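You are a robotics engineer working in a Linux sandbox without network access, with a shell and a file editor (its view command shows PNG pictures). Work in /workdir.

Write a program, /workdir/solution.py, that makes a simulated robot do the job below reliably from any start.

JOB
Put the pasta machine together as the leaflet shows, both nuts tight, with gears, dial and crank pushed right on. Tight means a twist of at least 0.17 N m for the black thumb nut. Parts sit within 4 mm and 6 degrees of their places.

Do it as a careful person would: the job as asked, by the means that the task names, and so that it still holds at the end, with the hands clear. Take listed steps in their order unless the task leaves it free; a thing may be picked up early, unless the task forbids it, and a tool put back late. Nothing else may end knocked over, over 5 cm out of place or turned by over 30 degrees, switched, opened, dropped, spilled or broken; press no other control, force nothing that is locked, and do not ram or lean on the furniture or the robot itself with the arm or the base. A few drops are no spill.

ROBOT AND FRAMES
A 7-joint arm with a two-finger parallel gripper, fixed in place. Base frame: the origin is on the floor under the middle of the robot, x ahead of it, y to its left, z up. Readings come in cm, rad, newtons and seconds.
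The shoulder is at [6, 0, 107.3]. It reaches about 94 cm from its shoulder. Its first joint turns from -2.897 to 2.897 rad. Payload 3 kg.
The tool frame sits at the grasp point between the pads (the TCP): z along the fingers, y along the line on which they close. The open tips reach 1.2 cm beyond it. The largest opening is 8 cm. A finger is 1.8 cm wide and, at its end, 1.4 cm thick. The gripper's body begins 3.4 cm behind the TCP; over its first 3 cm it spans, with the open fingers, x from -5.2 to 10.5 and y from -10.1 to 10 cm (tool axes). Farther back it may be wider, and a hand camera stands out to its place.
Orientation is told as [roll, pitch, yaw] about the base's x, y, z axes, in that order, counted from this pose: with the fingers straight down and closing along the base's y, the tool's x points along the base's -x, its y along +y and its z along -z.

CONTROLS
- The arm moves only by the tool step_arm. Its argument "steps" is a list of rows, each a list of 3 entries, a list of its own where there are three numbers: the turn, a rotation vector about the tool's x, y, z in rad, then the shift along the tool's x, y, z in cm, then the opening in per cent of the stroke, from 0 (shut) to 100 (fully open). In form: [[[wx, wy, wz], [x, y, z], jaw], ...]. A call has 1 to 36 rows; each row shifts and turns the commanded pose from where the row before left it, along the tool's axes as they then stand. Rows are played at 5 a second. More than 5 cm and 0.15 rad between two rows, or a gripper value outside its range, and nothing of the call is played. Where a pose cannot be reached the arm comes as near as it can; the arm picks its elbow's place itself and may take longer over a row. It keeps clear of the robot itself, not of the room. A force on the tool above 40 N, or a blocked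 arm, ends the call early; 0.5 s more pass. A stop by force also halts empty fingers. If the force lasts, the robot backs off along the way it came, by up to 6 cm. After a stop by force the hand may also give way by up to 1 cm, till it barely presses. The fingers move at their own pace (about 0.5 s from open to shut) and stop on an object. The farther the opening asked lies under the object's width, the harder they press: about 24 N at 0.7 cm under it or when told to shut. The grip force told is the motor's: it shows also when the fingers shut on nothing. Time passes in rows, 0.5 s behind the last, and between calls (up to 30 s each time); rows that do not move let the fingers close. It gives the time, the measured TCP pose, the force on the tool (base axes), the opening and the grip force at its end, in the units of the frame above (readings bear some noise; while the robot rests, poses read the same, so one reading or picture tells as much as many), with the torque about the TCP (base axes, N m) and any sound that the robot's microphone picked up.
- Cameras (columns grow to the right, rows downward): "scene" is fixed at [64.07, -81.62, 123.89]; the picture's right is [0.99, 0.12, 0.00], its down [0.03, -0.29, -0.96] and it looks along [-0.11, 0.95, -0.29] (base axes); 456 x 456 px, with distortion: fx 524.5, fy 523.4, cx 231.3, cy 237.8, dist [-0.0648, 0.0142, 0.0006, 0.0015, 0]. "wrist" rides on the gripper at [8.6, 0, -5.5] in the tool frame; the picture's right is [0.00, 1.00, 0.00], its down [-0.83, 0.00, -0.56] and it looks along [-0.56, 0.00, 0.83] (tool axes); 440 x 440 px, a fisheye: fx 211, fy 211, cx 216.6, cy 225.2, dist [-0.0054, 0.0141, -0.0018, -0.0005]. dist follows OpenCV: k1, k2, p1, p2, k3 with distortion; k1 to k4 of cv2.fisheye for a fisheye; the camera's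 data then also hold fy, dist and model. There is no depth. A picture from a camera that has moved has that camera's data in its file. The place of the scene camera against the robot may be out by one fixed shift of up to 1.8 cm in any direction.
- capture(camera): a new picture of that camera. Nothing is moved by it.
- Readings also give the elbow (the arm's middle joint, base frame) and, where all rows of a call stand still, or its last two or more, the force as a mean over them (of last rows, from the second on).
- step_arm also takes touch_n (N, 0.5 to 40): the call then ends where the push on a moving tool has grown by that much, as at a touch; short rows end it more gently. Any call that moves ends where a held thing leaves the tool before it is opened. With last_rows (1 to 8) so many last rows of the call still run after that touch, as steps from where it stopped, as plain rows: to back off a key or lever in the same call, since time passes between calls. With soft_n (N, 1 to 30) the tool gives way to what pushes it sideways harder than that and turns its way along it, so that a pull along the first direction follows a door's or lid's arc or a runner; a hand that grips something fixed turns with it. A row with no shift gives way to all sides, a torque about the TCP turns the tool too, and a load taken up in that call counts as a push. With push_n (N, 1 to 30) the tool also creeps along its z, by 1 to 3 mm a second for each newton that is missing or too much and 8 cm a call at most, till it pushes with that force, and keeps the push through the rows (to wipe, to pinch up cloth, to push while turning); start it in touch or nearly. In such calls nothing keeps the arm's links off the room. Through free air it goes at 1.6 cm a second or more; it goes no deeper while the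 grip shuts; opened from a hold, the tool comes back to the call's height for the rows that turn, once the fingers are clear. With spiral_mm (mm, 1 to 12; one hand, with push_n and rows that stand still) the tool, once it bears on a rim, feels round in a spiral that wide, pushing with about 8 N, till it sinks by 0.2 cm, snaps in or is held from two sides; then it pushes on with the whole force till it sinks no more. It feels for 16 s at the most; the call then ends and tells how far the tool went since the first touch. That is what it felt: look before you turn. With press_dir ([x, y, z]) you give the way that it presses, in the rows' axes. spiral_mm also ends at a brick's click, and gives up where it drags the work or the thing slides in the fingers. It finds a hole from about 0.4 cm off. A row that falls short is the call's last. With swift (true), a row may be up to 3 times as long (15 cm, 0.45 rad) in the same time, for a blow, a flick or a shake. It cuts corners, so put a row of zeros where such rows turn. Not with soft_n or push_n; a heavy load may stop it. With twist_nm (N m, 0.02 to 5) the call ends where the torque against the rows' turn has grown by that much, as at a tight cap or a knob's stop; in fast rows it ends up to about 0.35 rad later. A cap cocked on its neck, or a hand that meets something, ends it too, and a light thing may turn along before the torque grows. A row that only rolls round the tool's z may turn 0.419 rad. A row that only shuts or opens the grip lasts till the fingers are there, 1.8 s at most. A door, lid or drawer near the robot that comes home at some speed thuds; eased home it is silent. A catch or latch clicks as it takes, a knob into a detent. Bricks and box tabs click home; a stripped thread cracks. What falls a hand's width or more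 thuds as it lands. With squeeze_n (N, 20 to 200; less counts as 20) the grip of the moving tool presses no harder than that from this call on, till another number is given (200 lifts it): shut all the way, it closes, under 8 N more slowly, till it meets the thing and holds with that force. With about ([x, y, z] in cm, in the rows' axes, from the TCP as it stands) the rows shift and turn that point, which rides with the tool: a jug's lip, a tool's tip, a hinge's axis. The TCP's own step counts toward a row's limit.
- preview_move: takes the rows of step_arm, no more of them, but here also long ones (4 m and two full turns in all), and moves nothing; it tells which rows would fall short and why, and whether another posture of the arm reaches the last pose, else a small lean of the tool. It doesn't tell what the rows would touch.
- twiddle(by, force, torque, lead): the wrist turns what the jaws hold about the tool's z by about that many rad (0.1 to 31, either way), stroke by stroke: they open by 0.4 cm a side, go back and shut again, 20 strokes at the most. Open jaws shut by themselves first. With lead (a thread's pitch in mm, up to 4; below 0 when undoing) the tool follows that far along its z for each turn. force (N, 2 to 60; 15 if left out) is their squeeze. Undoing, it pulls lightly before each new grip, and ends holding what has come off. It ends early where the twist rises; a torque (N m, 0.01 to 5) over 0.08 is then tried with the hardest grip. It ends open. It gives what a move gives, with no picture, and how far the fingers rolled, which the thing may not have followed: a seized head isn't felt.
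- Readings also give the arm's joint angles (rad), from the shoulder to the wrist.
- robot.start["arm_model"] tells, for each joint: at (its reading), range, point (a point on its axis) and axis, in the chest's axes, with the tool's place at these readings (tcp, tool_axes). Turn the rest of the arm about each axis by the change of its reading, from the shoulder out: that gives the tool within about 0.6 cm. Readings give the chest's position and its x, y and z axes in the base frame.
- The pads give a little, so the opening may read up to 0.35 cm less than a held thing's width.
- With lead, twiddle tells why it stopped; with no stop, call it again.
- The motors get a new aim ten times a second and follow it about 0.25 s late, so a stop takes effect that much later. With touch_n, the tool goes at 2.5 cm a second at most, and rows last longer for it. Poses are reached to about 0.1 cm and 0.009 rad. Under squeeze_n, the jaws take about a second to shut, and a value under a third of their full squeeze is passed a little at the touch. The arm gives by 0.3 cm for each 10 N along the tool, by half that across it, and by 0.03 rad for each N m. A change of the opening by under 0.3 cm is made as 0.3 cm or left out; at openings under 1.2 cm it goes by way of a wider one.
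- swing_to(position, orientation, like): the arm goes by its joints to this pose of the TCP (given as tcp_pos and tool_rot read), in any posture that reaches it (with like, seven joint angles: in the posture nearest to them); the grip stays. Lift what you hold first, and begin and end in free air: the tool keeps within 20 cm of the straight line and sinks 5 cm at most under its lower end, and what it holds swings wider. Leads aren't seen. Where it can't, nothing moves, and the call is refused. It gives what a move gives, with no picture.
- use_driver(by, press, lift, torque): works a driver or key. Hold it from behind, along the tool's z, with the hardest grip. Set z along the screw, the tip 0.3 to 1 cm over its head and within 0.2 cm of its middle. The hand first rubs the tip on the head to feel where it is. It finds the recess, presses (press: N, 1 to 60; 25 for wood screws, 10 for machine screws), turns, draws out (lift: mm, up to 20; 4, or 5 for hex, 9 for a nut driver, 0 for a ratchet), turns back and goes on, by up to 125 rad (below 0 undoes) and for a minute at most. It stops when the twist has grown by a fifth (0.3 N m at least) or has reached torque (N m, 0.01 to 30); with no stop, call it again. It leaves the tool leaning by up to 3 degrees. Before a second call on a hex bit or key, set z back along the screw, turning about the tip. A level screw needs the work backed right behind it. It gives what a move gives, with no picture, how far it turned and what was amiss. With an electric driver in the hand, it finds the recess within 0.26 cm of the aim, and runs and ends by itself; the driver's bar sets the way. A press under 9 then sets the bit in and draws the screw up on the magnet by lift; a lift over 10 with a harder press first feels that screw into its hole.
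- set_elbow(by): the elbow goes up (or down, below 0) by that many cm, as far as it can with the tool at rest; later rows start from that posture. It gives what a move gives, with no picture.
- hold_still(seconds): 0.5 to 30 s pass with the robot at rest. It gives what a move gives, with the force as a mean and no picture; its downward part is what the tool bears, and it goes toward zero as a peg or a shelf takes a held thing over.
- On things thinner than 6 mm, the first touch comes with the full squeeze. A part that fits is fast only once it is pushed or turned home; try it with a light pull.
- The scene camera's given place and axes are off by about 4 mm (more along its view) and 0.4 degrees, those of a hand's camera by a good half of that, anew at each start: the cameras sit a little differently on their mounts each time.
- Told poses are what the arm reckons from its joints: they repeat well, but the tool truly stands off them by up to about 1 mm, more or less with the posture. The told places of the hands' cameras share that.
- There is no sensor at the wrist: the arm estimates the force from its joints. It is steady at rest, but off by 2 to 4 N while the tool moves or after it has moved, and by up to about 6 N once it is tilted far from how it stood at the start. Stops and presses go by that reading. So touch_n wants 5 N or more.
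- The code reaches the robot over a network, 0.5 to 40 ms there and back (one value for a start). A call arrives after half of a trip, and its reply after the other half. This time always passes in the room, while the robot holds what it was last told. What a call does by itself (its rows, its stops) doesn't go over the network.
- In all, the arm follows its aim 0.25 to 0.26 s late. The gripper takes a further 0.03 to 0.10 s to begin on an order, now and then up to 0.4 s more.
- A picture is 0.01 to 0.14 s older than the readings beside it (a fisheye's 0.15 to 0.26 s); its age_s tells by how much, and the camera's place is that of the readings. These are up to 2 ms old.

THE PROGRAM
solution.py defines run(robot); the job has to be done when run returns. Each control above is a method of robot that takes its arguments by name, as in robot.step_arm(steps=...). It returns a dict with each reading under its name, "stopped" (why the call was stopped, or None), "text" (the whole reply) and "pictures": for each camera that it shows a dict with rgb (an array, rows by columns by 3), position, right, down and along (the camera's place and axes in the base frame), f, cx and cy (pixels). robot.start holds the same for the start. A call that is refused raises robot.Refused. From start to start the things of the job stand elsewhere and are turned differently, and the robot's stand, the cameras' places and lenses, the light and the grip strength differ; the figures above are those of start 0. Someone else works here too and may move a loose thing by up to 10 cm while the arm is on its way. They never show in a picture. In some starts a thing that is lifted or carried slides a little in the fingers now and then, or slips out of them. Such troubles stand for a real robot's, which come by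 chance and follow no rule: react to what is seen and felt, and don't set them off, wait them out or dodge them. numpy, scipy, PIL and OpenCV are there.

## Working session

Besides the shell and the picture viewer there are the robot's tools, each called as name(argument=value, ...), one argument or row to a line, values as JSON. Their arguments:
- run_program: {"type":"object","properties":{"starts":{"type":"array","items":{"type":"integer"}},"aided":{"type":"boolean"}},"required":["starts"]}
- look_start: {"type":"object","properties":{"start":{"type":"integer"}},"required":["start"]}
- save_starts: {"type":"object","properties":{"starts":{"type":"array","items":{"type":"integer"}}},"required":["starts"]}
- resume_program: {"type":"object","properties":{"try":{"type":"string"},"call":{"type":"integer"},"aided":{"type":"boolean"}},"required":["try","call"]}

Start 0 reads:
clock: 0.0
tcp_pos: [37.57, 12.25, 103.11]
tool_rot: [0.0, -0.002, 0.0]
contact_force: [0.0, 0.0, 0.0]
wrist_torque: [0.0, 0.0, 0.0]
width: 8.0
grasp_force: 0.1
joint angles: [0.363, -0.62, 0.007, 2.768, 0.005, 0.993, 0.368]
elbow: [-4.91, -4.11, 137.79]
chest position: [0.01, 0.0, 107.29]
chest axes: [[1.0, 0.0, 0.0], [0.0, 1.0, 0.0], [0.0, 0.0, 1.0]]
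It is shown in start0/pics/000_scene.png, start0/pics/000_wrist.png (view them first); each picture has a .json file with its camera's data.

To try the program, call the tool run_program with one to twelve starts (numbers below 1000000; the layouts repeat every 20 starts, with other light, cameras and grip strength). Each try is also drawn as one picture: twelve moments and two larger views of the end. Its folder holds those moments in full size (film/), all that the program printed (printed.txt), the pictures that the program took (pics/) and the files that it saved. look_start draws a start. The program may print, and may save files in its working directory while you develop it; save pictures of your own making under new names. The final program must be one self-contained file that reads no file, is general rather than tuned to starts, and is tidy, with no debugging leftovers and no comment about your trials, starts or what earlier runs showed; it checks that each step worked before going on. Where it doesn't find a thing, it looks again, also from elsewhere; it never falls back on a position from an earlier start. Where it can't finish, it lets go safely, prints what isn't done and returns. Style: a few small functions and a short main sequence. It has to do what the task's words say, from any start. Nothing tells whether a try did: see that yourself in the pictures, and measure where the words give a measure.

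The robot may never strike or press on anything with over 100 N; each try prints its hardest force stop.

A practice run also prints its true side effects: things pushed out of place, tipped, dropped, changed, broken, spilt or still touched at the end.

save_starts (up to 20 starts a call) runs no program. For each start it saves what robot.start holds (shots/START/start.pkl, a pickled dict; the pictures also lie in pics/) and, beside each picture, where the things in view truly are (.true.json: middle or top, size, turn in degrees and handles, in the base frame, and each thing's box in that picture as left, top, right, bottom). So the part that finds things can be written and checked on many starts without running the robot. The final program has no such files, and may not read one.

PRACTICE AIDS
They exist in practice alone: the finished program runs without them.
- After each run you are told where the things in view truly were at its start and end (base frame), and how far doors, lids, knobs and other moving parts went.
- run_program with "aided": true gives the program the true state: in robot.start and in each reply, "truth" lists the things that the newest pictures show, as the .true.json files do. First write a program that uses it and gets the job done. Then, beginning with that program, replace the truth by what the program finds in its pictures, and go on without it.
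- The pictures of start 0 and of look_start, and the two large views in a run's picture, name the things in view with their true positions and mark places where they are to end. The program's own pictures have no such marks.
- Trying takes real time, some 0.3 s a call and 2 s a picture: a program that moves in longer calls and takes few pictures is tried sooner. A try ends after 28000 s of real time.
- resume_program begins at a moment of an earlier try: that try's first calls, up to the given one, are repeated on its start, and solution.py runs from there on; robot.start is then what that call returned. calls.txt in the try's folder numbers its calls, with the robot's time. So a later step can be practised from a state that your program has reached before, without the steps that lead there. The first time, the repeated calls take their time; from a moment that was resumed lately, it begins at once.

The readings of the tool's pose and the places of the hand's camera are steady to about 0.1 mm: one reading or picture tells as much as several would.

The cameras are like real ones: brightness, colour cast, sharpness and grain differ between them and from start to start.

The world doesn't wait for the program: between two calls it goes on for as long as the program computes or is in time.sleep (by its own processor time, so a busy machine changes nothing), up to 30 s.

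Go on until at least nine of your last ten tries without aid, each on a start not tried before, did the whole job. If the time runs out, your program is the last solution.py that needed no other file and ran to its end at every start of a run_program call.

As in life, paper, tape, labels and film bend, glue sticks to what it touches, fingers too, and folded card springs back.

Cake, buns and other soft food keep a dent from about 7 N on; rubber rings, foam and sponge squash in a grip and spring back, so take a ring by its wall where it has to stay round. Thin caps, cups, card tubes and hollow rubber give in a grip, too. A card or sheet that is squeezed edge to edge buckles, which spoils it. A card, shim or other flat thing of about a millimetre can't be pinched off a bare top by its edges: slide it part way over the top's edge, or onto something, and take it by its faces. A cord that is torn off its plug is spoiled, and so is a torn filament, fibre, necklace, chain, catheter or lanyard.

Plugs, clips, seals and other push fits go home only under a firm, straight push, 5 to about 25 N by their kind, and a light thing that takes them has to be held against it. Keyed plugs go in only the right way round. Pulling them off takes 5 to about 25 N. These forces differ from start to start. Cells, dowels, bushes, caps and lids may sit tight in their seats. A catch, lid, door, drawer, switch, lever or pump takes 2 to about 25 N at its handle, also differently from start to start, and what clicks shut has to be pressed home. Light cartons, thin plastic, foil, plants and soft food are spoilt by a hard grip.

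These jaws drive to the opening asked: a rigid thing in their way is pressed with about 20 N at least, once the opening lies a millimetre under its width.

```bash
cd /workdir; ls -laR . | head -50; cat start0/pics/*.json; nproc; free -g; python3 -V
```

```text
.:
total 16
drwxr-xr-x  4 agent agent 4096 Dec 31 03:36 .
drwxr-xr-x 22 root  root  4096 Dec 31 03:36 ..
drwxr-xr-x  2 agent agent 4096 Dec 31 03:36 pics
drwxr-xr-x  3 agent agent 4096 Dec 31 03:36 start0

./pics:
total 8
drwxr-xr-x 2 agent agent 4096 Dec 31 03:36 .
drwxr-xr-x 4 agent agent 4096 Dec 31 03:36 ..

./start0:
total 12
drwxr-xr-x 3 agent agent 4096 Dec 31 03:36 .
drwxr-xr-x 4 agent agent 4096 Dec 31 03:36 ..
drwxr-xr-x 2 agent agent 4096 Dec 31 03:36 pics

./start0/pics:
total 668
drwxr-xr-x 2 agent agent   4096 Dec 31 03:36 .
drwxr-xr-x 3 agent agent   4096 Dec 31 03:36 ..
-rw-r--r-- 1 agent agent    274 Jan  1  1970 000_scene.json
-rw-r--r-- 1 agent agent 361933 Jan  1  1970 000_scene.png
-rw-r--r-- 1 agent agent    269 Jan  1  1970 000_wrist.json
-rw-r--r-- 1 agent agent 301493 Jan  1  1970 000_wrist.png
{"position": [64.07, -81.62, 123.89], "right": [0.9931, 0.1173, 0.0], "down": [0.0341, -0.2885, -0.9569], "along": [-0.1123, 0.9503, -0.2905], "f": 524.5, "cx": 231.3, "cy": 237.8, "fy": 523.4, "dist": [-0.0648, 0.0142, 0.0006, 0.0015, 0], "model": "radial", "age_s": 0.026}{"position": [29.02, 12.2, 108.59], "right": [0.0018, 1.0, 0.0004], "down": [0.8264, -0.0017, 0.563], "along": [0.563, -0.0007, -0.8264], "f": 211.0, "cx": 216.6, "cy": 225.2, "fy": 211.0, "dist": [-0.0054, 0.0141, -0.0018, -0.0005], "model": "fisheye", "age_s": 0.214}2
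               total        used        free      shared  buff/cache   available
Mem:               3           0           3           0           0           3
Swap:              0           0           0
Python 3.13.15
```

View /workdir/start0/pics/000_scene.png

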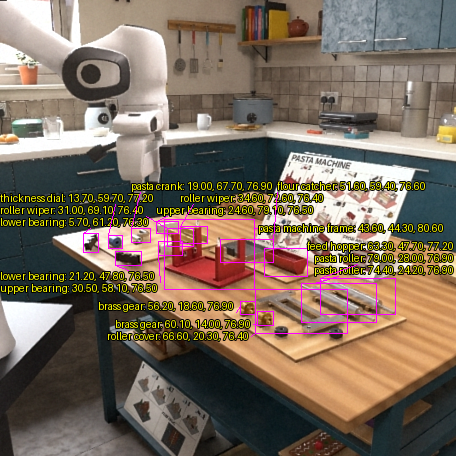

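View /workdir/start0/pics/000_wrist.png

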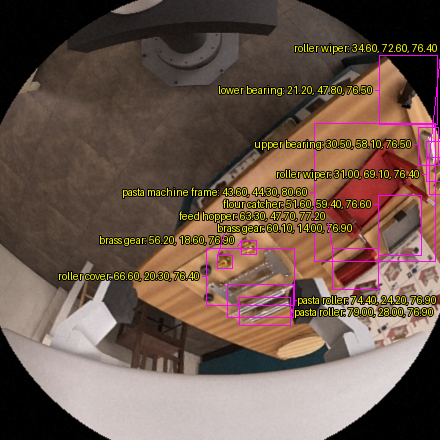

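save_starts(
  starts=[0,1,2,3,4,5,6,7,8,9,10,11,12,13,14,15,16,17,18,19],
)

```text
shots/0: start.pkl, pics/000_scene.true.json, pics/000_wrist.true.json
shots/1: start.pkl, pics/000_scene.true.json, pics/000_wrist.true.json
shots/2: start.pkl, pics/000_scene.true.json, pics/000_wrist.true.json
shots/3: start.pkl, pics/000_scene.true.json, pics/000_wrist.true.json
shots/4: start.pkl, pics/000_scene.true.json, pics/000_wrist.true.json
shots/5: start.pkl, pics/000_scene.true.json, pics/000_wrist.true.json
shots/6: start.pkl, pics/000_scene.true.json, pics/000_wrist.true.json
shots/7: start.pkl, pics/000_scene.true.json, pics/000_wrist.true.json
shots/8: start.pkl, pics/000_scene.true.json, pics/000_wrist.true.json
shots/9: start.pkl, pics/000_scene.true.json, pics/000_wrist.true.json
shots/10: start.pkl, pics/000_scene.true.json, pics/000_wrist.true.json
shots/11: start.pkl, pics/000_scene.true.json, pics/000_wrist.true.json
shots/12: start.pkl, pics/000_scene.true.json, pics/000_wrist.true.json
shots/13: start.pkl, pics/000_scene.true.json, pics/000_wrist.true.json
shots/14: start.pkl, pics/000_scene.true.json, pics/000_wrist.true.json
shots/15: start.pkl, pics/000_scene.true.json, pics/000_wrist.true.json
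shots/16: start.pkl, pics/000_scene.true.json, pics/000_wrist.true.json
shots/17: start.pkl, pics/000_scene.true.json, pics/000_wrist.true.json
shots/18: start.pkl, pics/000_scene.true.json, pics/000_wrist.true.json
shots/19: start.pkl, pics/000_scene.true.json, pics/000_wrist.true.json
```

look_start(
  start=1,
)

```text
clock: 0.0
tcp_pos: [35.08, -33.78, 101.24]
tool_rot: [0.0, 0.0, 0.0]
contact_force: [0.0, 0.0, 0.0]
wrist_torque: [0.0, 0.0, 0.0]
width: 8.01
grasp_force: 0.0
joint angles: [-0.824, -0.229, -0.037, 2.487, -0.01, 0.883, -0.852]
elbow: [6.41, -0.79, 139.92]
chest position: [-0.01, 0.01, 107.31]
chest axes: [[1.0, -0.0002, 0.0], [0.0002, 1.0, 0.0], [0.0, 0.0, 1.0]]
pictures: runs/002_start1/pics/000_scene.png, runs/002_start1/pics/000_wrist.png
```

```bash
cd /workdir; cat shots/0/pics/000_scene.true.json; echo; ls -R shots/0 runs; python3 -c "
import pickle
d=pickle.load(open('shots/0/start.pkl','rb'))
for k,v in d.items():
    if k=='pictures':
        for c,p in v.items(): print(c,{a:(b if a!='rgb' else b.shape) for a,b in p.items()})
    else: print(k,repr(v))
"; pip list 2>/dev/null; which gcc g++ cc clang
```

```text
{"time_s": 0.0, "things": [{"name": "pasta machine frame", "centre": [43.6, 44.3, 80.6], "size": [20.0, 13.0, 12.2], "yaw": -36.0, "tilt": 0, "foot_top_z": [74.5, 86.7], "box": [164, 219, 254, 289]}, {"name": "lower bearing", "centre": [5.7, 61.2, 76.3], "size": [1.7, 7.2, 2.5], "yaw": -179.0, "tilt": 12, "foot_top_z": [74.5, 78.2], "box": [83, 233, 98, 252]}, {"name": "upper bearing", "centre": [24.6, 79.1, 76.5], "size": [1.7, 7.2, 2.5], "yaw": 132.0, "tilt": 0, "foot_top_z": [75.3, 77.8], "box": [156, 221, 178, 233]}, {"name": "roller wiper", "centre": [31.0, 69.1, 76.4], "size": [14.4, 0.4, 2.2], "yaw": -46.0, "tilt": 0, "foot_top_z":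 [75.3, 77.5], "box": [167, 228, 193, 246]}, {"name": "pasta roller", "centre": [74.4, 24.2, 76.9], "size": [2.5, 2.5, 22.0], "yaw": -138.0, "tilt": 90, "foot_top_z": [75.7, 78.2], "box": [301, 283, 376, 322]}, {"name": "brass gear", "centre": [56.2, 18.6, 76.9], "size": [2.6, 2.6, 2.2], "yaw": 127.0, "tilt": 90, "foot_top_z": [75.6, 78.2], "box": [240, 301, 255, 314]}, {"name": "lower bearing", "centre": [21.2, 47.8, 76.5], "size": [1.7, 7.2, 2.5], "yaw": 69.0, "tilt": 0, "foot_top_z": [75.3, 77.8], "box": [115, 251, 141, 265]}, {"name": "upper bearing", "centre": [30.5, 58.1, 76.5], "size": [1.7, 7.2, 2.5], "yaw": -46.0, "tilt": 0, "foot_top_z": [75.3, 77.8], "box": [158, 241, 182, 255]}, {"name": "roller wiper", "centre": [34.6, 72.6, 76.4], "size": [14.4, 0.4, 2.2], "yaw": -46.0, "tilt": 0, "foot_top_z": [75.3, 77.5], "box": [180, 226, 207, 243]}, {"name": "pasta roller", "centre": [79.0, 28.0, 76.9], "size": [2.5, 2.5, 22.0], "yaw": -138.0, "tilt": 90, "foot_top_z": [75.7, 78.2], "box": [320, 278, 395, 314]}, {"name": "brass gear", "centre": [60.1, 14.0, 76.9], "size": [2.6, 2.6, 2.2], "yaw": 127.0, "tilt": 90, "foot_top_z": [75.6, 78.2], "box": [257, 311, 273, 325]}, {"name": "thickness dial", "centre": [13.7, 59.7, 77.2], "size": [3.2, 3.2, 2.8], "yaw": 130.0, "tilt": 90, "foot_top_z": [75.6, 78.8], "box": [108, 235, 122, 248]}, {"name": "pasta crank", "centre": [19.0, 67.7, 76.9], "size": [6.4, 1.6, 7.8], "yaw": -136.0, "tilt": 90, "foot_top_z": [76.1, 77.7], "box": [131, 228, 150, 242]}, {"name": "roller cover", "centre": [66.6, 20.3, 76.4], "size": [17.6, 10.2, 0.6], "yaw": -50.0, "tilt": 0, "foot_top_z": [76.1, 76.7], "box": [255, 289, 347, 333]}, {"name": "feed hopper", "centre": [63.3, 47.7, 77.2], "size": [11.0, 4.8, 3.8], "yaw": -45.0, "tilt": 0, "foot_top_z":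 [75.3, 79.1], "box": [264, 248, 307, 276]}, {"name": "flour catcher", "centre": [51.6, 59.4, 76.6], "size": [12.8, 10.6, 2.6], "yaw": -45.0, "tilt": 0, "foot_top_z": [75.3, 77.9], "box": [220, 239, 273, 262]}]}
runs:
002_start1

runs/002_start1:
pics

runs/002_start1/pics:
000_scene.json
000_scene.png
000_wrist.json
000_wrist.png

shots/0:
pics
start.pkl

shots/0/pics:
000_scene.json
000_scene.png
000_scene.true.json
000_wrist.json
000_wrist.png
000_wrist.true.json
stopped None
text 'clock: 0.0\ntcp_pos: [37.57, 12.25, 103.11]\ntool_rot: [0.0, -0.002, 0.0]\ncontact_force: [0.0, 0.0, 0.0]\nwrist_torque: [0.0, 0.0, 0.0]\nwidth: 8.0\ngrasp_force: 0.1\njoint angles: [0.363, -0.62, 0.007, 2.768, 0.005, 0.993, 0.368]\nelbow: [-4.91, -4.11, 137.79]\nchest position: [0.01, 0.0, 107.29]\nchest axes: [[1.0, 0.0, 0.0], [0.0, 1.0, 0.0], [0.0, 0.0, 1.0]]'
clock 0.0
tcp_pos [37.57, 12.25, 103.11]
tool_rot [0.0, -0.002, 0.0]
contact_force [0.0, 0.0, 0.0]
wrist_torque [0.0, 0.0, 0.0]
width 8.0
grasp_force 0.1
joint angles [0.363, -0.62, 0.007, 2.768, 0.005, 0.993, 0.368]
elbow [-4.91, -4.11, 137.79]
chest position [0.01, 0.0, 107.29]
chest axes [[1.0, 0.0, 0.0], [0.0, 1.0, 0.0], [0.0, 0.0, 1.0]]
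scene {'position': array([ 64.07, -81.62, 123.89]), 'right': array([0.9931, 0.1173, 0.    ]), 'down': array([ 0.0341, -0.2885, -0.9569]), 'along': array([-0.1123,  0.9503, -0.2905]), 'f': 524.5, 'cx': 231.3, 'cy': 237.8, 'fy': 523.4, 'dist': array([-0.0648,  0.0142,  0.0006,  0.0015,  0.    ]), 'model': 'radial', 'age_s': 0.026, 'rgb': (456, 456, 3)}
wrist {'position': array([ 29.02,  12.2 , 108.59]), 'right': array([1.8e-03, 1.0e+00, 4.0e-04]), 'down': array([ 0.8264, -0.0017,  0.563 ]), 'along': array([ 5.630e-01, -7.000e-04, -8.264e-01]), 'f': 211.0, 'cx': 216.6, 'cy': 225.2, 'fy': 211.0, 'dist': array([-0.0054,  0.0141, -0.0018, -0.0005]), 'model': 'fisheye', 'age_s': 0.214, 'rgb': (440, 440, 3)}
arm_model {'at': [0.3632, -0.62029, 0.00733, 2.76757, 0.00454, 0.99309, 0.36739], 'range': [[-2.86234, 2.86234], [-1.72788, 1.72788], [-2.86234, 2.86234], [0.10472, 3.03687], [-2.86234, 2.86234], [-0.57596, 3.12414], [-3.64774, 2.07694]], 'point': [[6.0, 0.0, 0.0], [6.0, 0.0, 0.0], [-11.17, -6.52, 25.71], [-4.91, -4.08, 30.51], [29.33, 9.1, 16.49], [29.33, 9.1, 16.49], [37.55, 12.25, 5.8]], 'axis': [[0.0, 0.0, 1.0], [-0.3552, 0.9348, 0.0], [-0.5433, -0.2065, 0.8138], [-0.3607, 0.9327, -0.0042], [0.7827, 0.3003, -0.5452], [-0.3584, 0.9336, -0.0004], [0.0012, 0.0001, -1.0]], 'slides': [False, False, False, False, False, False, False], 'tcp': [37.57, 12.25, -4.2], 'tool_axes': [[-1.0, 0.0008, -0.0012], [0.0008, 1.0, 0.0001], [0.0012, 0.0001, -1.0]]}which: no gcc in (/usr/local/sbin:/usr/local/bin:/usr/sbin:/usr/bin:/sbin:/bin)
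which: no g++ in (/usr/local/sbin:/usr/local/bin:/usr/sbin:/usr/bin:/sbin:/bin)
which: no cc in (/usr/local/sbin:/usr/local/bin:/usr/sbin:/usr/bin:/sbin:/bin)
which: no clang in (/usr/local/sbin:/usr/local/bin:/usr/sbin:/usr/bin:/sbin:/bin)
```

View /workdir/runs/002_start1/pics/000_scene.png

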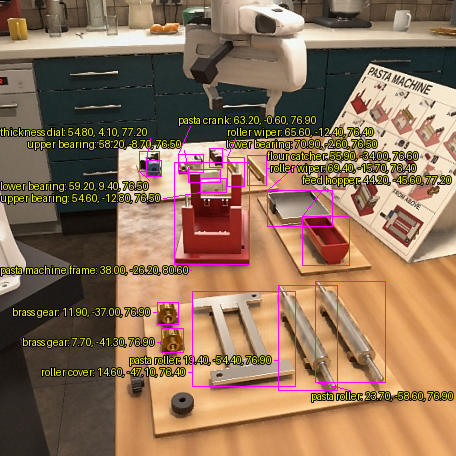

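```bash
cd /workdir; mkdir -p v; python3 -c "
import pickle,numpy as np,cv2
ims=[]
for i in range(20):
    d=pickle.load(open(f'shots/{i}/start.pkl','rb'))
    im=d['pictures']['scene']['rgb'].copy()
    cv2.putText(im,str(i),(5,25),0,0.9,(0,255,0),2)
    ims.append(im)
    p=d['pictures']['scene']
    print(i,d['tcp_pos'],d['tool_rot'],d['chest position'],p['position'],p['f'],im.shape,d['pictures']['wrist']['f'],d['pictures']['wrist']['rgb'].shape, d['pictures']['wrist']['model'])
for k in range(0,20,12):
    a=ims[k:k+12]
    while len(a)%4: a.append(ims[0]*0)
    cv2.imwrite(f'v/all{k}.png',np.vstack([np.hstack(a[j:j+4]) for j in range(0,len(a),4)])[...,::-1])
import json
for i in range(20):
    t=json.load(open(f'shots/{i}/pics/000_scene.true.json'))['things']
    print(i,len(t),[(x['centre'],x['yaw']) for x in t if 'frame' in x['name']])
"; python3 -c "
import numpy,scipy,cv2,PIL
print(numpy.__version__,scipy.__version__,cv2.__version__,PIL.__version__)"; python3 -c "import matplotlib"
```

```text
0 [37.57, 12.25, 103.11] [0.0, -0.002, 0.0] [0.01, 0.0, 107.29] [ 64.07 -81.62 123.89] 524.5 (456, 456, 3) 211.0 (440, 440, 3) fisheye
1 [35.08, -33.78, 101.24] [0.0, 0.0, 0.0] [-0.01, 0.01, 107.31] [-32.92 -77.74 121.63] 519.6 (456, 456, 3) 211.0 (440, 440, 3) fisheye
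2 [47.52, 9.9, 103.0] [0.0, 0.0, 0.0] [0.01, -0.01, 107.31] [-83.3   64.3  123.77] 590.1 (456, 456, 3) 211.0 (440, 440, 3) fisheye
3 [39.6, 28.03, 101.9] [0.0, 0.0, 0.0] [0.02, -0.0, 107.3] [-36.69  44.91 123.04] 444.7 (456, 456, 3) 211.0 (440, 440, 3) fisheye
4 [43.57, 30.19, 105.35] [0.0, -0.002, 0.0] [-0.0, 0.01, 107.29] [ 60.86 -86.66 115.38] 536.3 (456, 456, 3) 211.0 (440, 440, 3) fisheye
5 [42.36, 23.69, 104.15] [0.0, 0.0, 0.0] [-0.01, 0.01, 107.3] [ 94.74 -74.96 136.41] 590.1 (456, 456, 3) 211.0 (440, 440, 3) fisheye
6 [18.17, 34.33, 102.72] [0.0, 0.0, 0.0] [0.0, -0.01, 107.31] [ 89.   -78.19 132.83] 580.1 (456, 456, 3) 211.0 (440, 440, 3) fisheye
7 [28.89, 34.87, 101.31] [0.0, 0.0, 0.0] [-0.01, -0.01, 107.3] [-25.55  86.64 113.24] 535.2 (456, 456, 3) 211.0 (440, 440, 3) fisheye
8 [9.45, 51.74, 105.68] [0.0, 0.0, 0.001] [0.02, 0.0, 107.31] [-32.69  80.93 116.89] 481.0 (456, 456, 3) 211.0 (440, 440, 3) fisheye
9 [19.09, 46.74, 104.15] [0.002, 0.0, 0.0] [-0.01, -0.0, 107.28] [ 53.88 -42.26 117.31] 377.7 (456, 456, 3) 211.0 (440, 440, 3) fisheye
10 [40.68, 26.47, 101.93] [0.0, 0.0, 0.0] [-0.0, -0.01, 107.3] [-32.73  70.94 124.05] 461.5 (456, 456, 3) 211.0 (440, 440, 3) fisheye
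11 [39.42, 39.83, 99.86] [0.002, -0.002, 0.0] [0.0, -0.02, 107.29] [ 58.14 -94.04 128.75] 564.2 (456, 456, 3) 211.0 (440, 440, 3) fisheye
12 [38.86, 6.41, 109.89] [0.0, 0.0, 0.0] [-0.0, -0.02, 107.31] [ 45.49 -45.61 118.11] 373.0 (456, 456, 3) 211.0 (440, 440, 3) fisheye
13 [49.9, -7.27, 104.8] [0.0, 0.002, 0.0] [0.0, 0.01, 107.31] [ 12.56 -67.22 125.87] 382.2 (456, 456, 3) 211.0 (440, 440, 3) fisheye
14 [43.88, -18.59, 103.88] [0.0, 0.0, -0.002] [-0.0, -0.01, 107.3] [-13.42  96.14 145.37] 590.1 (456, 456, 3) 211.0 (440, 440, 3) fisheye
15 [42.82, 35.42, 108.44] [0.0, 0.0, -0.001] [0.01, -0.01, 107.29] [-43.76  78.51 129.76] 494.5 (456, 456, 3) 211.0 (440, 440, 3) fisheye
16 [33.09, 43.77, 106.12] [0.0, 0.002, 0.0] [-0.0, -0.01, 107.3] [-39.28  40.34 119.97] 453.8 (456, 456, 3) 211.0 (440, 440, 3) fisheye
17 [48.75, 8.05, 107.11] [0.0, 0.0, 0.0] [0.01, 0.02, 107.3] [ 60.66 -79.97 122.98] 530.2 (456, 456, 3) 211.0 (440, 440, 3) fisheye
18 [44.43, 30.03, 102.54] [0.0, 0.0, 0.0] [0.01, -0.02, 107.31] [-33.97  79.28 107.38] 501.9 (456, 456, 3) 211.0 (440, 440, 3) fisheye
19 [16.44, 38.87, 110.5] [0.0, 0.0, 0.0] [0.01, -0.01, 107.29] [-52.29  29.79 116.4 ] 416.1 (456, 456, 3) 211.0 (440, 440, 3) fisheye
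0 16 [([43.6, 44.3, 80.6], -36.0)]
1 16 [([38.0, -26.2, 80.6], -147.0)]
2 16 [([37.0, 32.5, 80.6], -21.0)]
3 16 [([51.8, 31.6, 80.6], -45.0)]
4 16 [([47.3, 33.7, 80.6], -44.0)]
5 16 [([48.5, 34.2, 80.6], -63.0)]
6 16 [([52.6, 38.1, 80.6], -62.0)]
7 16 [([52.9, 40.0, 80.6], -49.0)]
8 16 [([45.7, 39.3, 80.6], -30.0)]
9 16 [([42.5, 48.1, 80.6], -44.0)]
10 16 [([40.9, 35.2, 80.6], -65.0)]
11 16 [([34.3, 32.9, 80.6], -62.0)]
12 16 [([39.7, 39.4, 80.6], -30.0)]
13 16 [([65.3, 5.9, 80.6], -92.0)]
14 16 [([44.0, -0.6, 80.6], -101.0)]
15 16 [([33.3, 42.4, 80.6], -47.0)]
16 16 [([52.9, 29.5, 80.6], -50.0)]
17 16 [([36.2, 40.7, 80.6], -44.0)]
18 16 [([46.3, 34.8, 80.6], -42.0)]
19 16 [([33.3, 40.4, 80.6], -48.0)]
2.3.5 1.16.1 4.12.0 12.3.0Traceback (most recent call last):
  File "<string>", line 1, in <module>
    import matplotlib
ModuleNotFoundError: No module named 'matplotlib'
```

View /workdir/v/all0.png

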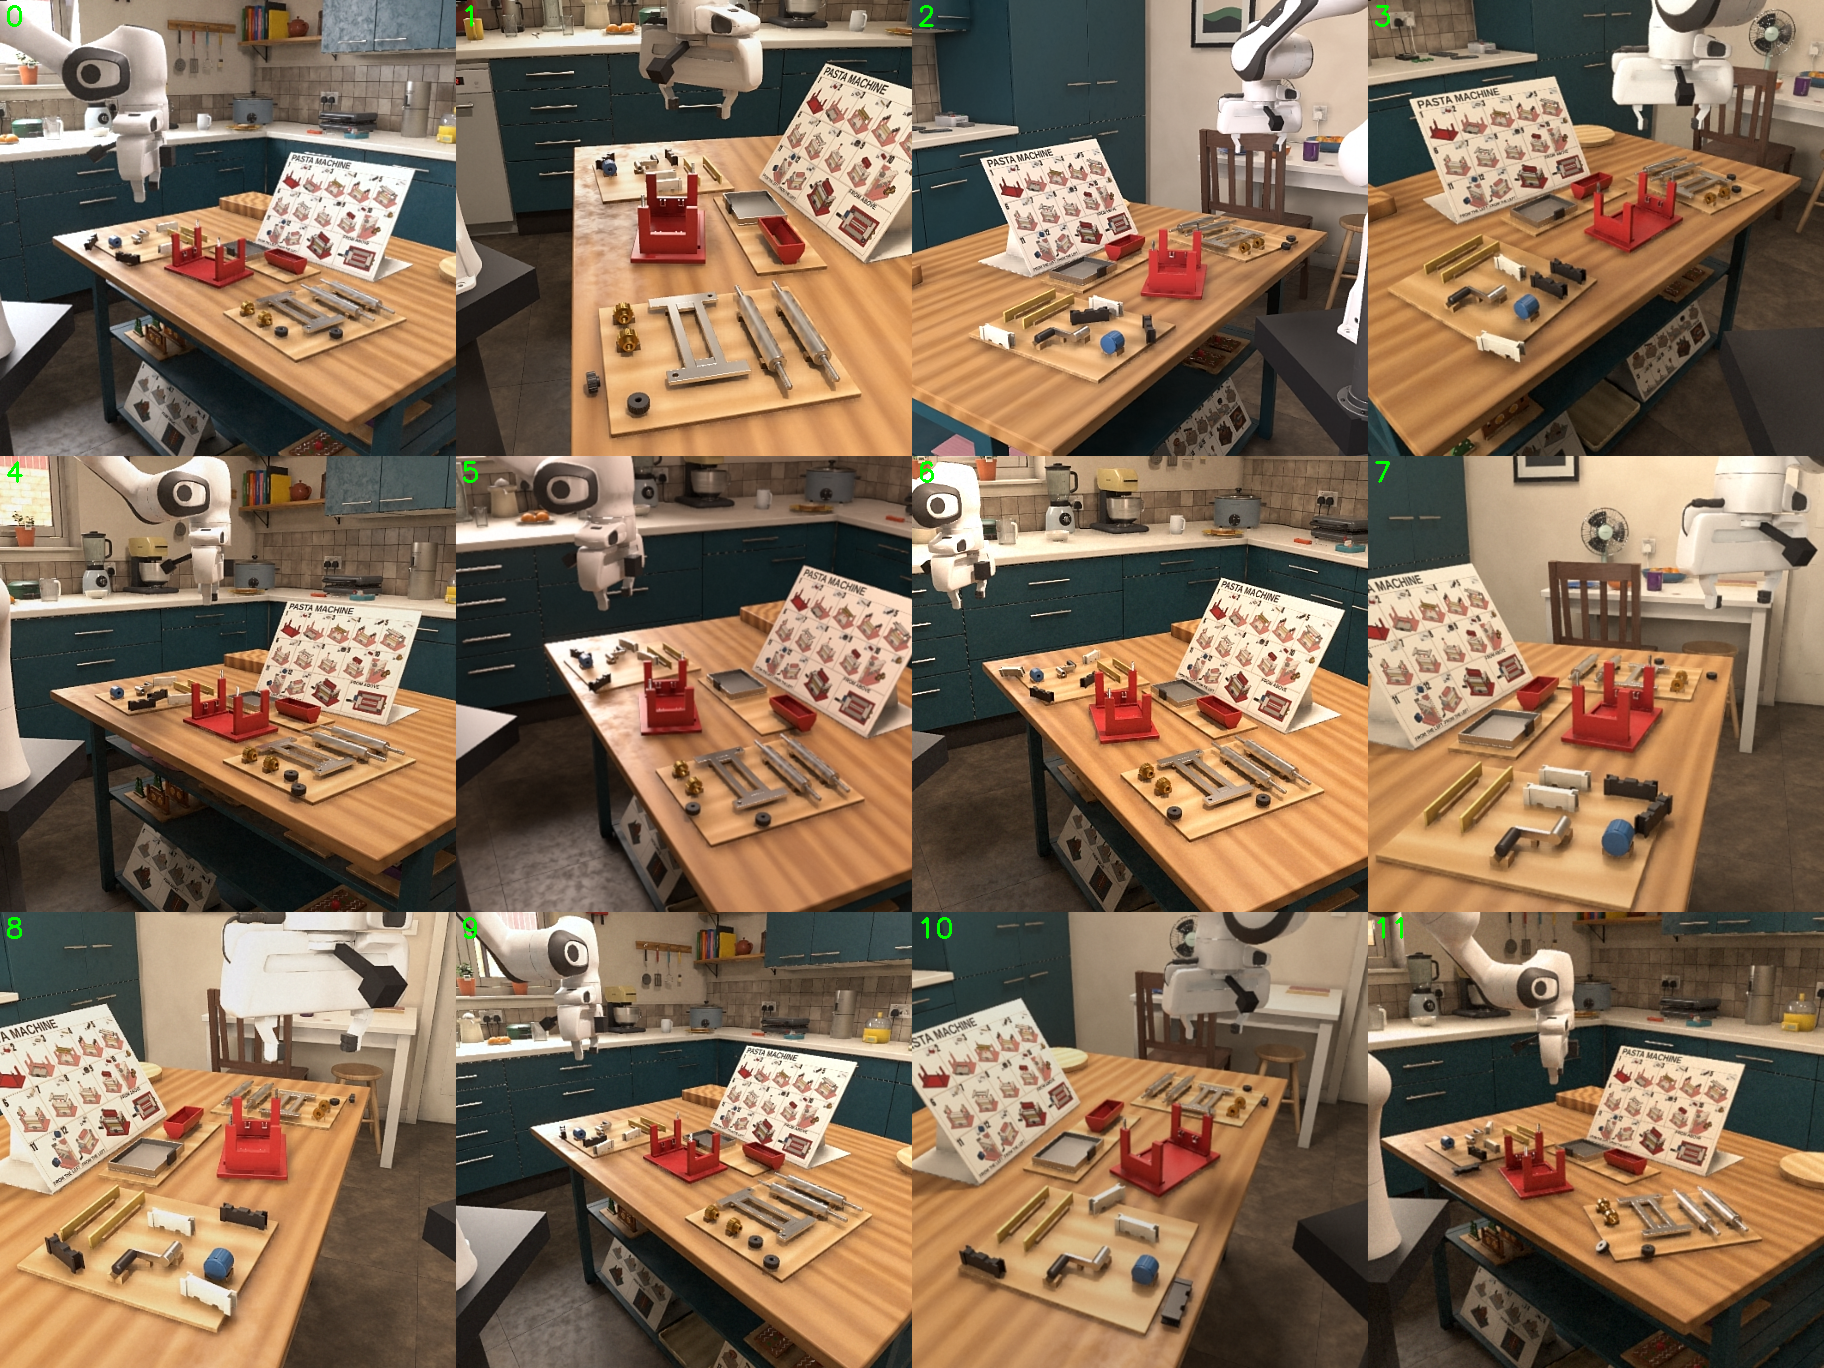

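View /workdir/v/all12.png

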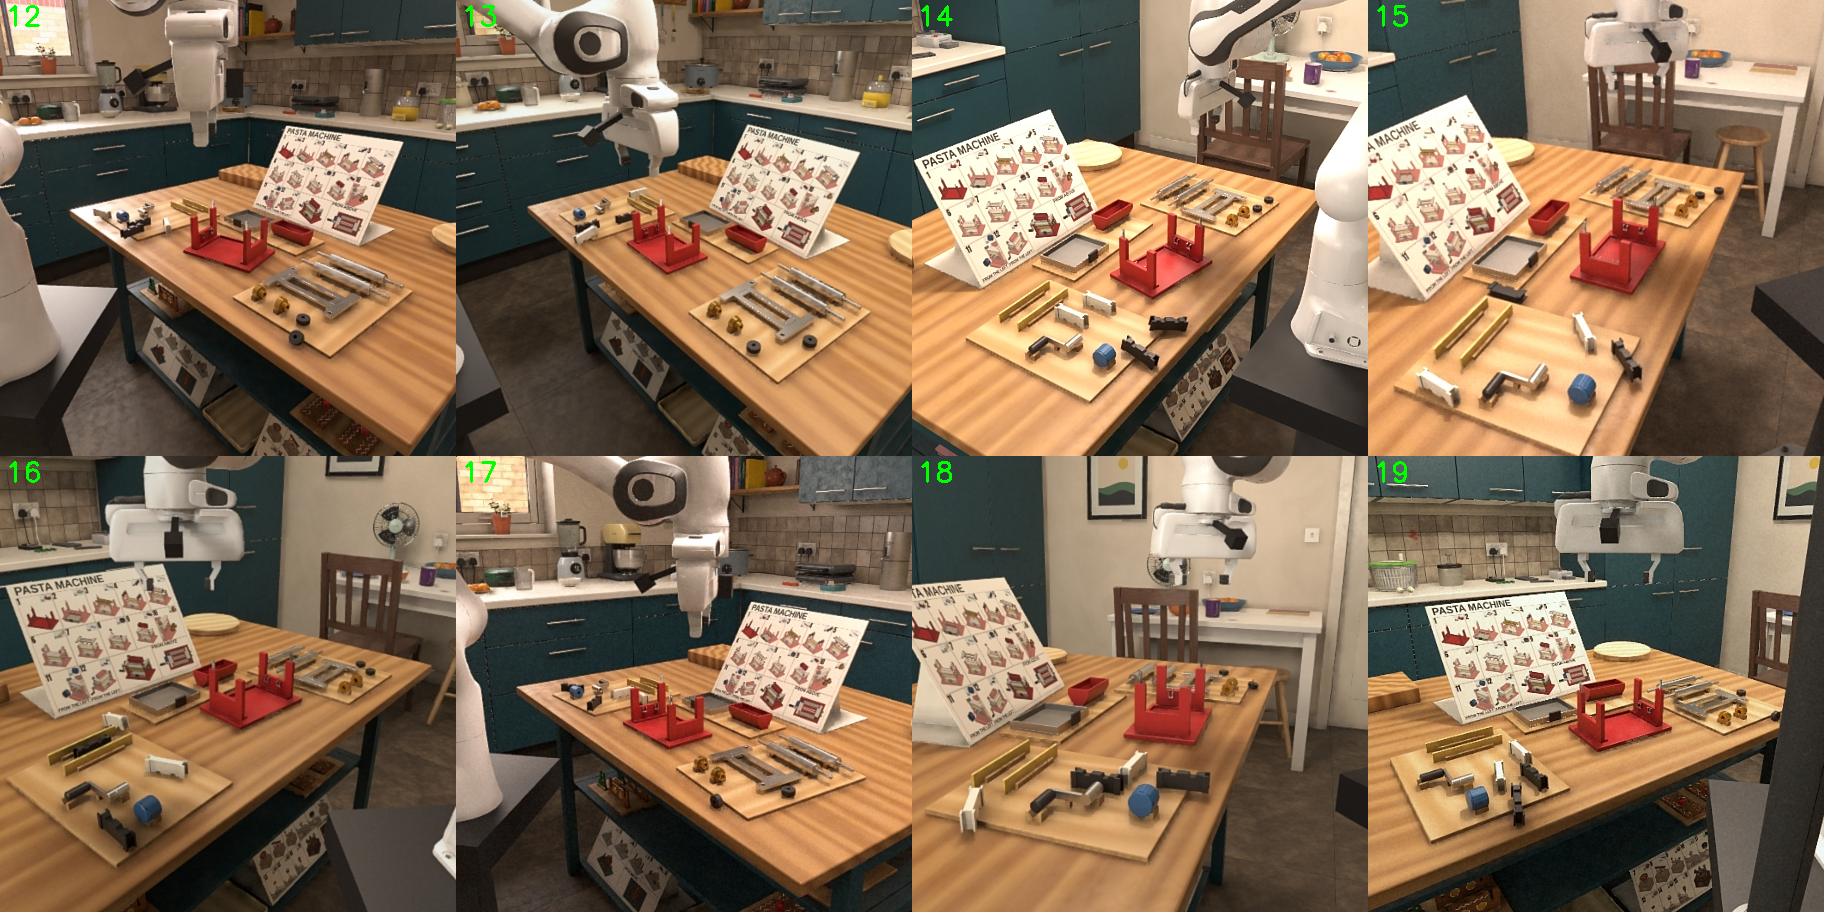

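```bash
cd /workdir; python3 -c "
import json,numpy as np
rows={}
for i in range(20):
    t=json.load(open(f'shots/{i}/pics/000_scene.true.json'))['things']
    f=t[0]; a=np.radians(f['yaw']); R=np.array([[np.cos(a),np.sin(a)],[-np.sin(a),np.cos(a)]])
    for k,x in enumerate(t):
        p=R@(np.array(x['centre'][:2])-f['centre'][:2])
        r=np.hypot(x['centre'][0]-6,x['centre'][1])
        rows.setdefault((k,x['name'],tuple(x['size'])),[]).append('%d:(%.0f,%.0f,%.1f|%d,%d|r%d)'%(i,p[0],p[1],x['centre'][2],(x['yaw']-f['yaw']+180)%360-180,x['tilt'],r))
for k,v in rows.items():
    if k[0] in (0,1,2,4,6,7,11,13,14,15): print(k); print(' '.join(v))
"
```

```text
(0, 'pasta machine frame', (20.0, 13.0, 12.2))
0:(0,0,80.6|0,0|r58) 1:(0,0,80.6|0,0|r41) 2:(0,0,80.6|0,0|r44) 3:(0,0,80.6|0,0|r55) 4:(0,0,80.6|0,0|r53) 5:(0,0,80.6|0,0|r54) 6:(0,0,80.6|0,0|r60) 7:(0,0,80.6|0,0|r61) 8:(0,0,80.6|0,0|r55) 9:(0,0,80.6|0,0|r60) 10:(0,0,80.6|0,0|r49) 11:(0,0,80.6|0,0|r43) 12:(0,0,80.6|0,0|r51) 13:(0,0,80.6|0,0|r59) 14:(0,0,80.6|0,0|r38) 15:(0,0,80.6|0,0|r50) 16:(0,0,80.6|0,0|r55) 17:(0,0,80.6|0,0|r50) 18:(0,0,80.6|0,0|r53) 19:(0,0,80.6|0,0|r48)
(1, 'lower bearing', (1.7, 7.2, 2.5))
0:(-41,-9,76.3|-143,12|r61) 1:(-40,-2,76.5|108,0|r64) 2:(-25,14,76.5|-155,0|r55) 3:(-30,-4,76.5|8,0|r54) 4:(-30,-1,76.5|-159,0|r56) 5:(-34,-22,76.5|-45,0|r55) 6:(-24,-4,76.5|-130,0|r65) 7:(-30,-15,76.5|77,0|r55) 8:(-37,24,76.5|143,0|r81) 9:(-27,-12,76.5|1,0|r58) 10:(-27,-25,75.3|-168,90|r49) 11:(-21,-9,76.5|108,0|r48) 12:(-32,-1,76.5|-14,0|r54) 13:(-24,-12,76.5|2,0|r57) 14:(-25,-18,76.4|-173,11|r37) 15:(-28,-12,76.5|138,0|r54) 16:(-45,-17,76.5|-179,0|r52) 17:(-42,-5,76.5|-58,0|r65) 18:(-28,-8,76.5|-176,0|r49) 19:(-31,-17,76.5|163,12|r52)
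(2, 'upper bearing', (1.7, 7.2, 2.5))
0:(-36,17,76.5|168,0|r81) 1:(-26,-4,76.5|16,0|r52) 2:(-36,28,76.5|155,0|r71) 3:(-45,-11,76.5|21,0|r56) 4:(-43,10,76.5|-25,0|r73) 5:(-41,-8,76.5|-54,0|r68) 6:(-43,-1,76.5|-129,0|r79) 7:(-31,-1,76.5|4,0|r67) 8:(-28,11,76.5|-17,0|r66) 9:(-21,-13,76.5|21,0|r55) 10:(-21,-11,76.5|16,0|r51) 11:(-25,-4,76.5|103,0|r54) 12:(-48,-1,76.5|89,0|r62) 13:(-19,-14,76.4|-171,10|r52) 14:(-27,-1,76.5|11,0|r49) 15:(-44,10,76.5|172,0|r81) 16:(-30,-9,76.5|30,0|r51) 17:(-29,4,76.5|4,0|r65) 18:(-43,15,76.5|115,0|r76) 19:(-31,-7,76.5|165,0|r58)
(4, 'pasta roller', (2.5, 2.5, 22.0))
0:(37,2,76.9|-102,90|r72) 1:(31,14,76.9|-75,90|r56) 2:(37,-6,76.9|-125,90|r65) 3:(31,9,76.9|-96,90|r76) 4:(29,5,76.9|-89,90|r68) 5:(29,19,76.9|-70,90|r74) 6:(29,19,76.9|-71,90|r79) 7:(29,11,76.9|-85,90|r78) 8:(33,-0,76.9|-106,90|r71) 9:(33,4,76.9|-89,90|r68) 10:(31,21,76.9|-73,90|r69) 11:(34,24,76.9|-97,90|r66) 12:(29,-0,76.9|-103,90|r64) 13:(36,10,76.9|-88,90|r74) 14:(33,19,76.9|-82,90|r62) 15:(33,11,76.9|-96,90|r63) 16:(26,7,76.9|-84,90|r70) 17:(33,9,76.9|-93,90|r64) 18:(31,9,76.9|-91,90|r72) 19:(29,7,76.9|-85,90|r56)
(6, 'lower bearing', (1.7, 7.2, 2.5))
0:(-20,-10,76.5|105,0|r50) 1:(-37,-18,76.5|-108,0|r54) 2:(-29,2,76.5|-75,0|r44) 3:(-25,-4,76.5|8,0|r53) 4:(-25,-9,76.5|-5,0|r47) 5:(-15,-16,76.5|-124,0|r46) 6:(-17,-17,76.5|-50,0|r50) 7:(-24,-10,76.5|4,0|r56) 8:(-25,1,76.5|-17,0|r55) 9:(-41,-16,76.5|-110,0|r64) 10:(-42,0,76.5|-163,0|r75) 11:(-13,-14,75.3|121,90|r39) 12:(-29,-6,76.5|-5,0|r49) 13:(-22,1,76.5|-180,0|r67) 14:(-15,-16,76.5|-127,14|r31) 15:(-19,14,75.3|52,90|r70) 16:(-36,5,76.5|97,0|r66) 17:(-25,-6,76.5|-139,0|r53) 18:(-32,3,76.5|-2,0|r61) 19:(-26,-11,76.5|-174,0|r52)
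(7, 'upper bearing', (1.7, 7.2, 2.5))
0:(-19,3,76.5|-10,0|r63) 1:(-21,-2,76.5|16,0|r50) 2:(-20,12,76.5|-24,0|r53) 3:(-31,5,76.5|2,0|r63) 4:(-23,2,76.5|155,0|r57) 5:(-30,-3,76.5|-53,0|r64) 6:(-35,-24,76.4|150,19|r58) 7:(-25,-1,76.5|4,0|r65) 8:(-43,4,76.5|153,0|r64) 9:(-25,-1,76.5|18,0|r67) 10:(-18,-2,76.5|87,0|r57) 11:(-42,-1,76.5|-113,0|r70) 12:(-24,2,76.5|-130,0|r55) 13:(-39,15,76.5|-180,0|r87) 14:(-20,-1,76.5|10,0|r44) 15:(-25,-4,76.5|-45,0|r58) 16:(-28,11,76.5|-177,13|r69) 17:(-22,6,76.5|85,0|r63) 18:(-26,-0,76.5|86,0|r55) 19:(-25,-1,76.5|4,0|r58)
(11, 'thickness dial', (3.2, 3.2, 2.8))
0:(-33,-5,77.2|166,90|r60) 1:(-31,-16,77.2|-166,90|r48) 2:(-36,7,77.2|154,90|r51) 3:(-37,-7,77.2|-169,90|r55) 4:(-38,-9,77.2|176,90|r53) 5:(-28,-20,77.2|-159,90|r51) 6:(-29,-18,77.2|-168,90|r57) 7:(-37,-13,77.2|-176,90|r61) 8:(-38,3,77.2|163,90|r61) 9:(-34,-14,77.2|-180,90|r62) 10:(-27,-19,77.2|-163,90|r52) 11:(-31,-15,77.2|-171,90|r53) 12:(-39,-1,77.2|163,90|r58) 13:(-33,-10,77.2|177,90|r63) 14:(-31,-14,77.2|-175,90|r43) 15:(-36,-9,77.2|-180,90|r62) 16:(-39,-17,77.2|-176,90|r49) 17:(-35,-7,77.2|-179,90|r60) 18:(-36,-5,77.2|174,90|r56) 19:(-37,-13,77.2|179,90|r59)
(13, 'roller cover', (17.6, 10.2, 0.6))
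0:(33,-6,76.4|-14,0|r63) 1:(31,5,76.4|13,0|r47) 2:(31,-12,76.4|-37,0|r56) 3:(28,1,76.4|-8,0|r67) 4:(27,-3,76.4|-1,0|r59) 5:(30,11,76.4|18,0|r66) 6:(30,10,76.4|17,0|r71) 7:(27,3,76.4|4,0|r70) 8:(28,-8,76.4|-17,0|r63) 9:(31,-5,76.4|0,0|r60) 10:(32,13,76.4|16,0|r60) 11:(31,15,76.4|-9,0|r57) 12:(25,-8,76.4|-15,0|r55) 13:(34,1,76.4|1,0|r65) 14:(32,11,76.4|6,0|r54) 15:(30,2,76.4|-7,0|r54) 16:(25,-2,76.4|5,0|r62) 17:(30,1,76.4|-5,0|r56) 18:(28,1,76.4|-3,0|r64) 19:(27,-2,76.4|3,0|r48)
(14, 'feed hopper', (11.0, 4.8, 3.8))
0:(14,14,77.2|-9,0|r74) 1:(5,20,77.2|12,0|r59) 2:(15,15,77.2|-24,0|r64) 3:(7,20,77.2|0,0|r76) 4:(7,16,77.2|-1,0|r70) 5:(8,26,77.2|-160,0|r79) 6:(5,22,77.2|17,0|r81) 7:(6,18,77.2|4,0|r80) 8:(11,16,77.2|-15,0|r74) 9:(13,16,77.2|-6,0|r76) 10:(4,23,77.2|20,0|r70) 11:(3,23,77.2|17,0|r64) 12:(10,15,77.2|-15,0|r69) 13:(11,19,77.2|2,0|r77) 14:(8,24,77.2|-171,0|r61) 15:(7,20,77.2|2,0|r69) 16:(3,16,77.2|5,0|r71) 17:(10,19,77.2|-1,0|r69) 18:(9,21,77.2|-3,0|r75) 19:(7,19,77.2|178,0|r66)
(15, 'flour catcher', (12.8, 10.6, 2.6))
0:(-2,17,76.6|-9,0|r74) 1:(-11,16,76.6|12,0|r60) 2:(-0,21,76.6|-24,0|r64) 3:(-10,20,76.6|0,0|r74) 4:(-10,16,76.6|-1,0|r69) 5:(-11,17,76.6|18,0|r74) 6:(-11,17,76.6|17,0|r79) 7:(-11,17,76.6|4,0|r79) 8:(-5,20,76.6|-15,0|r74) 9:(-6,15,76.6|-1,0|r75) 10:(-11,17,76.6|20,0|r69) 11:(-12,18,76.6|17,0|r64) 12:(-6,20,76.6|-15,0|r70) 13:(-5,18,76.6|2,0|r78) 14:(-10,18,76.6|11,0|r57) 15:(-10,20,76.6|2,0|r71) 16:(-13,14,76.6|5,0|r69) 17:(-7,19,76.6|-1,0|r70) 18:(-8,22,76.6|-3,0|r74) 19:(-11,16,76.6|3,0|r67)
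```

```bash
cd /workdir; mkdir -p dev; cat > dev/base0.py <<'EOF'
import numpy as np, cv2, pickle, time
from scipy.spatial.transform import Rotation as Rot
R0=np.diag([-1.,1,-1])
def rz(a): return Rot.from_rotvec([0,0,a]).as_matrix()
def ry(a): return Rot.from_rotvec([0,a,0]).as_matrix()
def rx(a): return Rot.from_rotvec([a,0,0]).as_matrix()
class Arm:
    def __init__(s,robot):
        s.r=robot; s.take(robot.start); s.jaw=100; s.shots=[]
    def take(s,d):
        if 'tcp_pos' in d:
            s.d=d; s.p=np.array(d['tcp_pos'],float); s.R=Rot.from_euler('xyz',d['tool_rot']).as_matrix()@R0
        return d
    def rows(s,p,R,step=4.,turn=.14):
        w=Rot.from_matrix(s.R.T@R).as_rotvec(); dp=np.array(p)-s.p
        n=int(max(1,np.ceil(np.linalg.norm(dp)/step),np.ceil(np.linalg.norm(w)/turn)))
        out=[];Rc=s.R
        for i in range(n):
            out.append([list(w/n),list(Rc.T@dp/n),s.jaw]); Rc=Rc@Rot.from_rotvec(w/n).as_matrix()
        return out
    def go(s,p,R=None,step=4.,**k):
        R=s.R if R is None else R
        rows=s.rows(p,R,step)
        for i in range(0,len(rows),36):
            d=s.take(s.r.step_arm(steps=rows[i:i+36],**k))
        print('go',np.round(p,2),'err',np.round(s.p-p,2),np.round(Rot.from_matrix(s.R@R.T).as_rotvec(),3),d['stopped'])
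        return d
    def snap(s,name):
        d=s.r.capture(camera='wrist'); s.shots.append((name,d,s.p.copy(),s.R.copy())); return d
    def save(s): pickle.dump(s.shots,open('shots.pkl','wb'))
EOF
cat dev/base0.py > solution.py; cat >> solution.py <<'EOF'
def run(robot):
    a=Arm(robot)
    T=robot.start['truth']
    T=T['things'] if isinstance(T,dict) else T
    print(T)
    f=T[0]; cat=[t for t in T if t['name']=='flour catcher'][0]; hop=[t for t in T if t['name']=='feed hopper'][0]
    yaw=np.radians(cat['yaw']); B=rz(yaw); c=np.array(cat['centre'])
    R=rz(yaw+np.pi/2)@R0
    d=a.go(c+B@[8,-8,25],R); print(d['text'], d.keys())
    d=a.snap('a'); print(d['text'], d.keys())
    R=rz(yaw+np.pi/2)@ry(-.5)@R0
    a.go(c+B@[8,-2,25],R); a.snap('b')
    a.go(c+B@[-4,-2,25],R); a.snap('c')
    a.go(c+B@[20,-2,25],R); a.snap('d')
    a.save()
EOF
```

```text
(no output)
```

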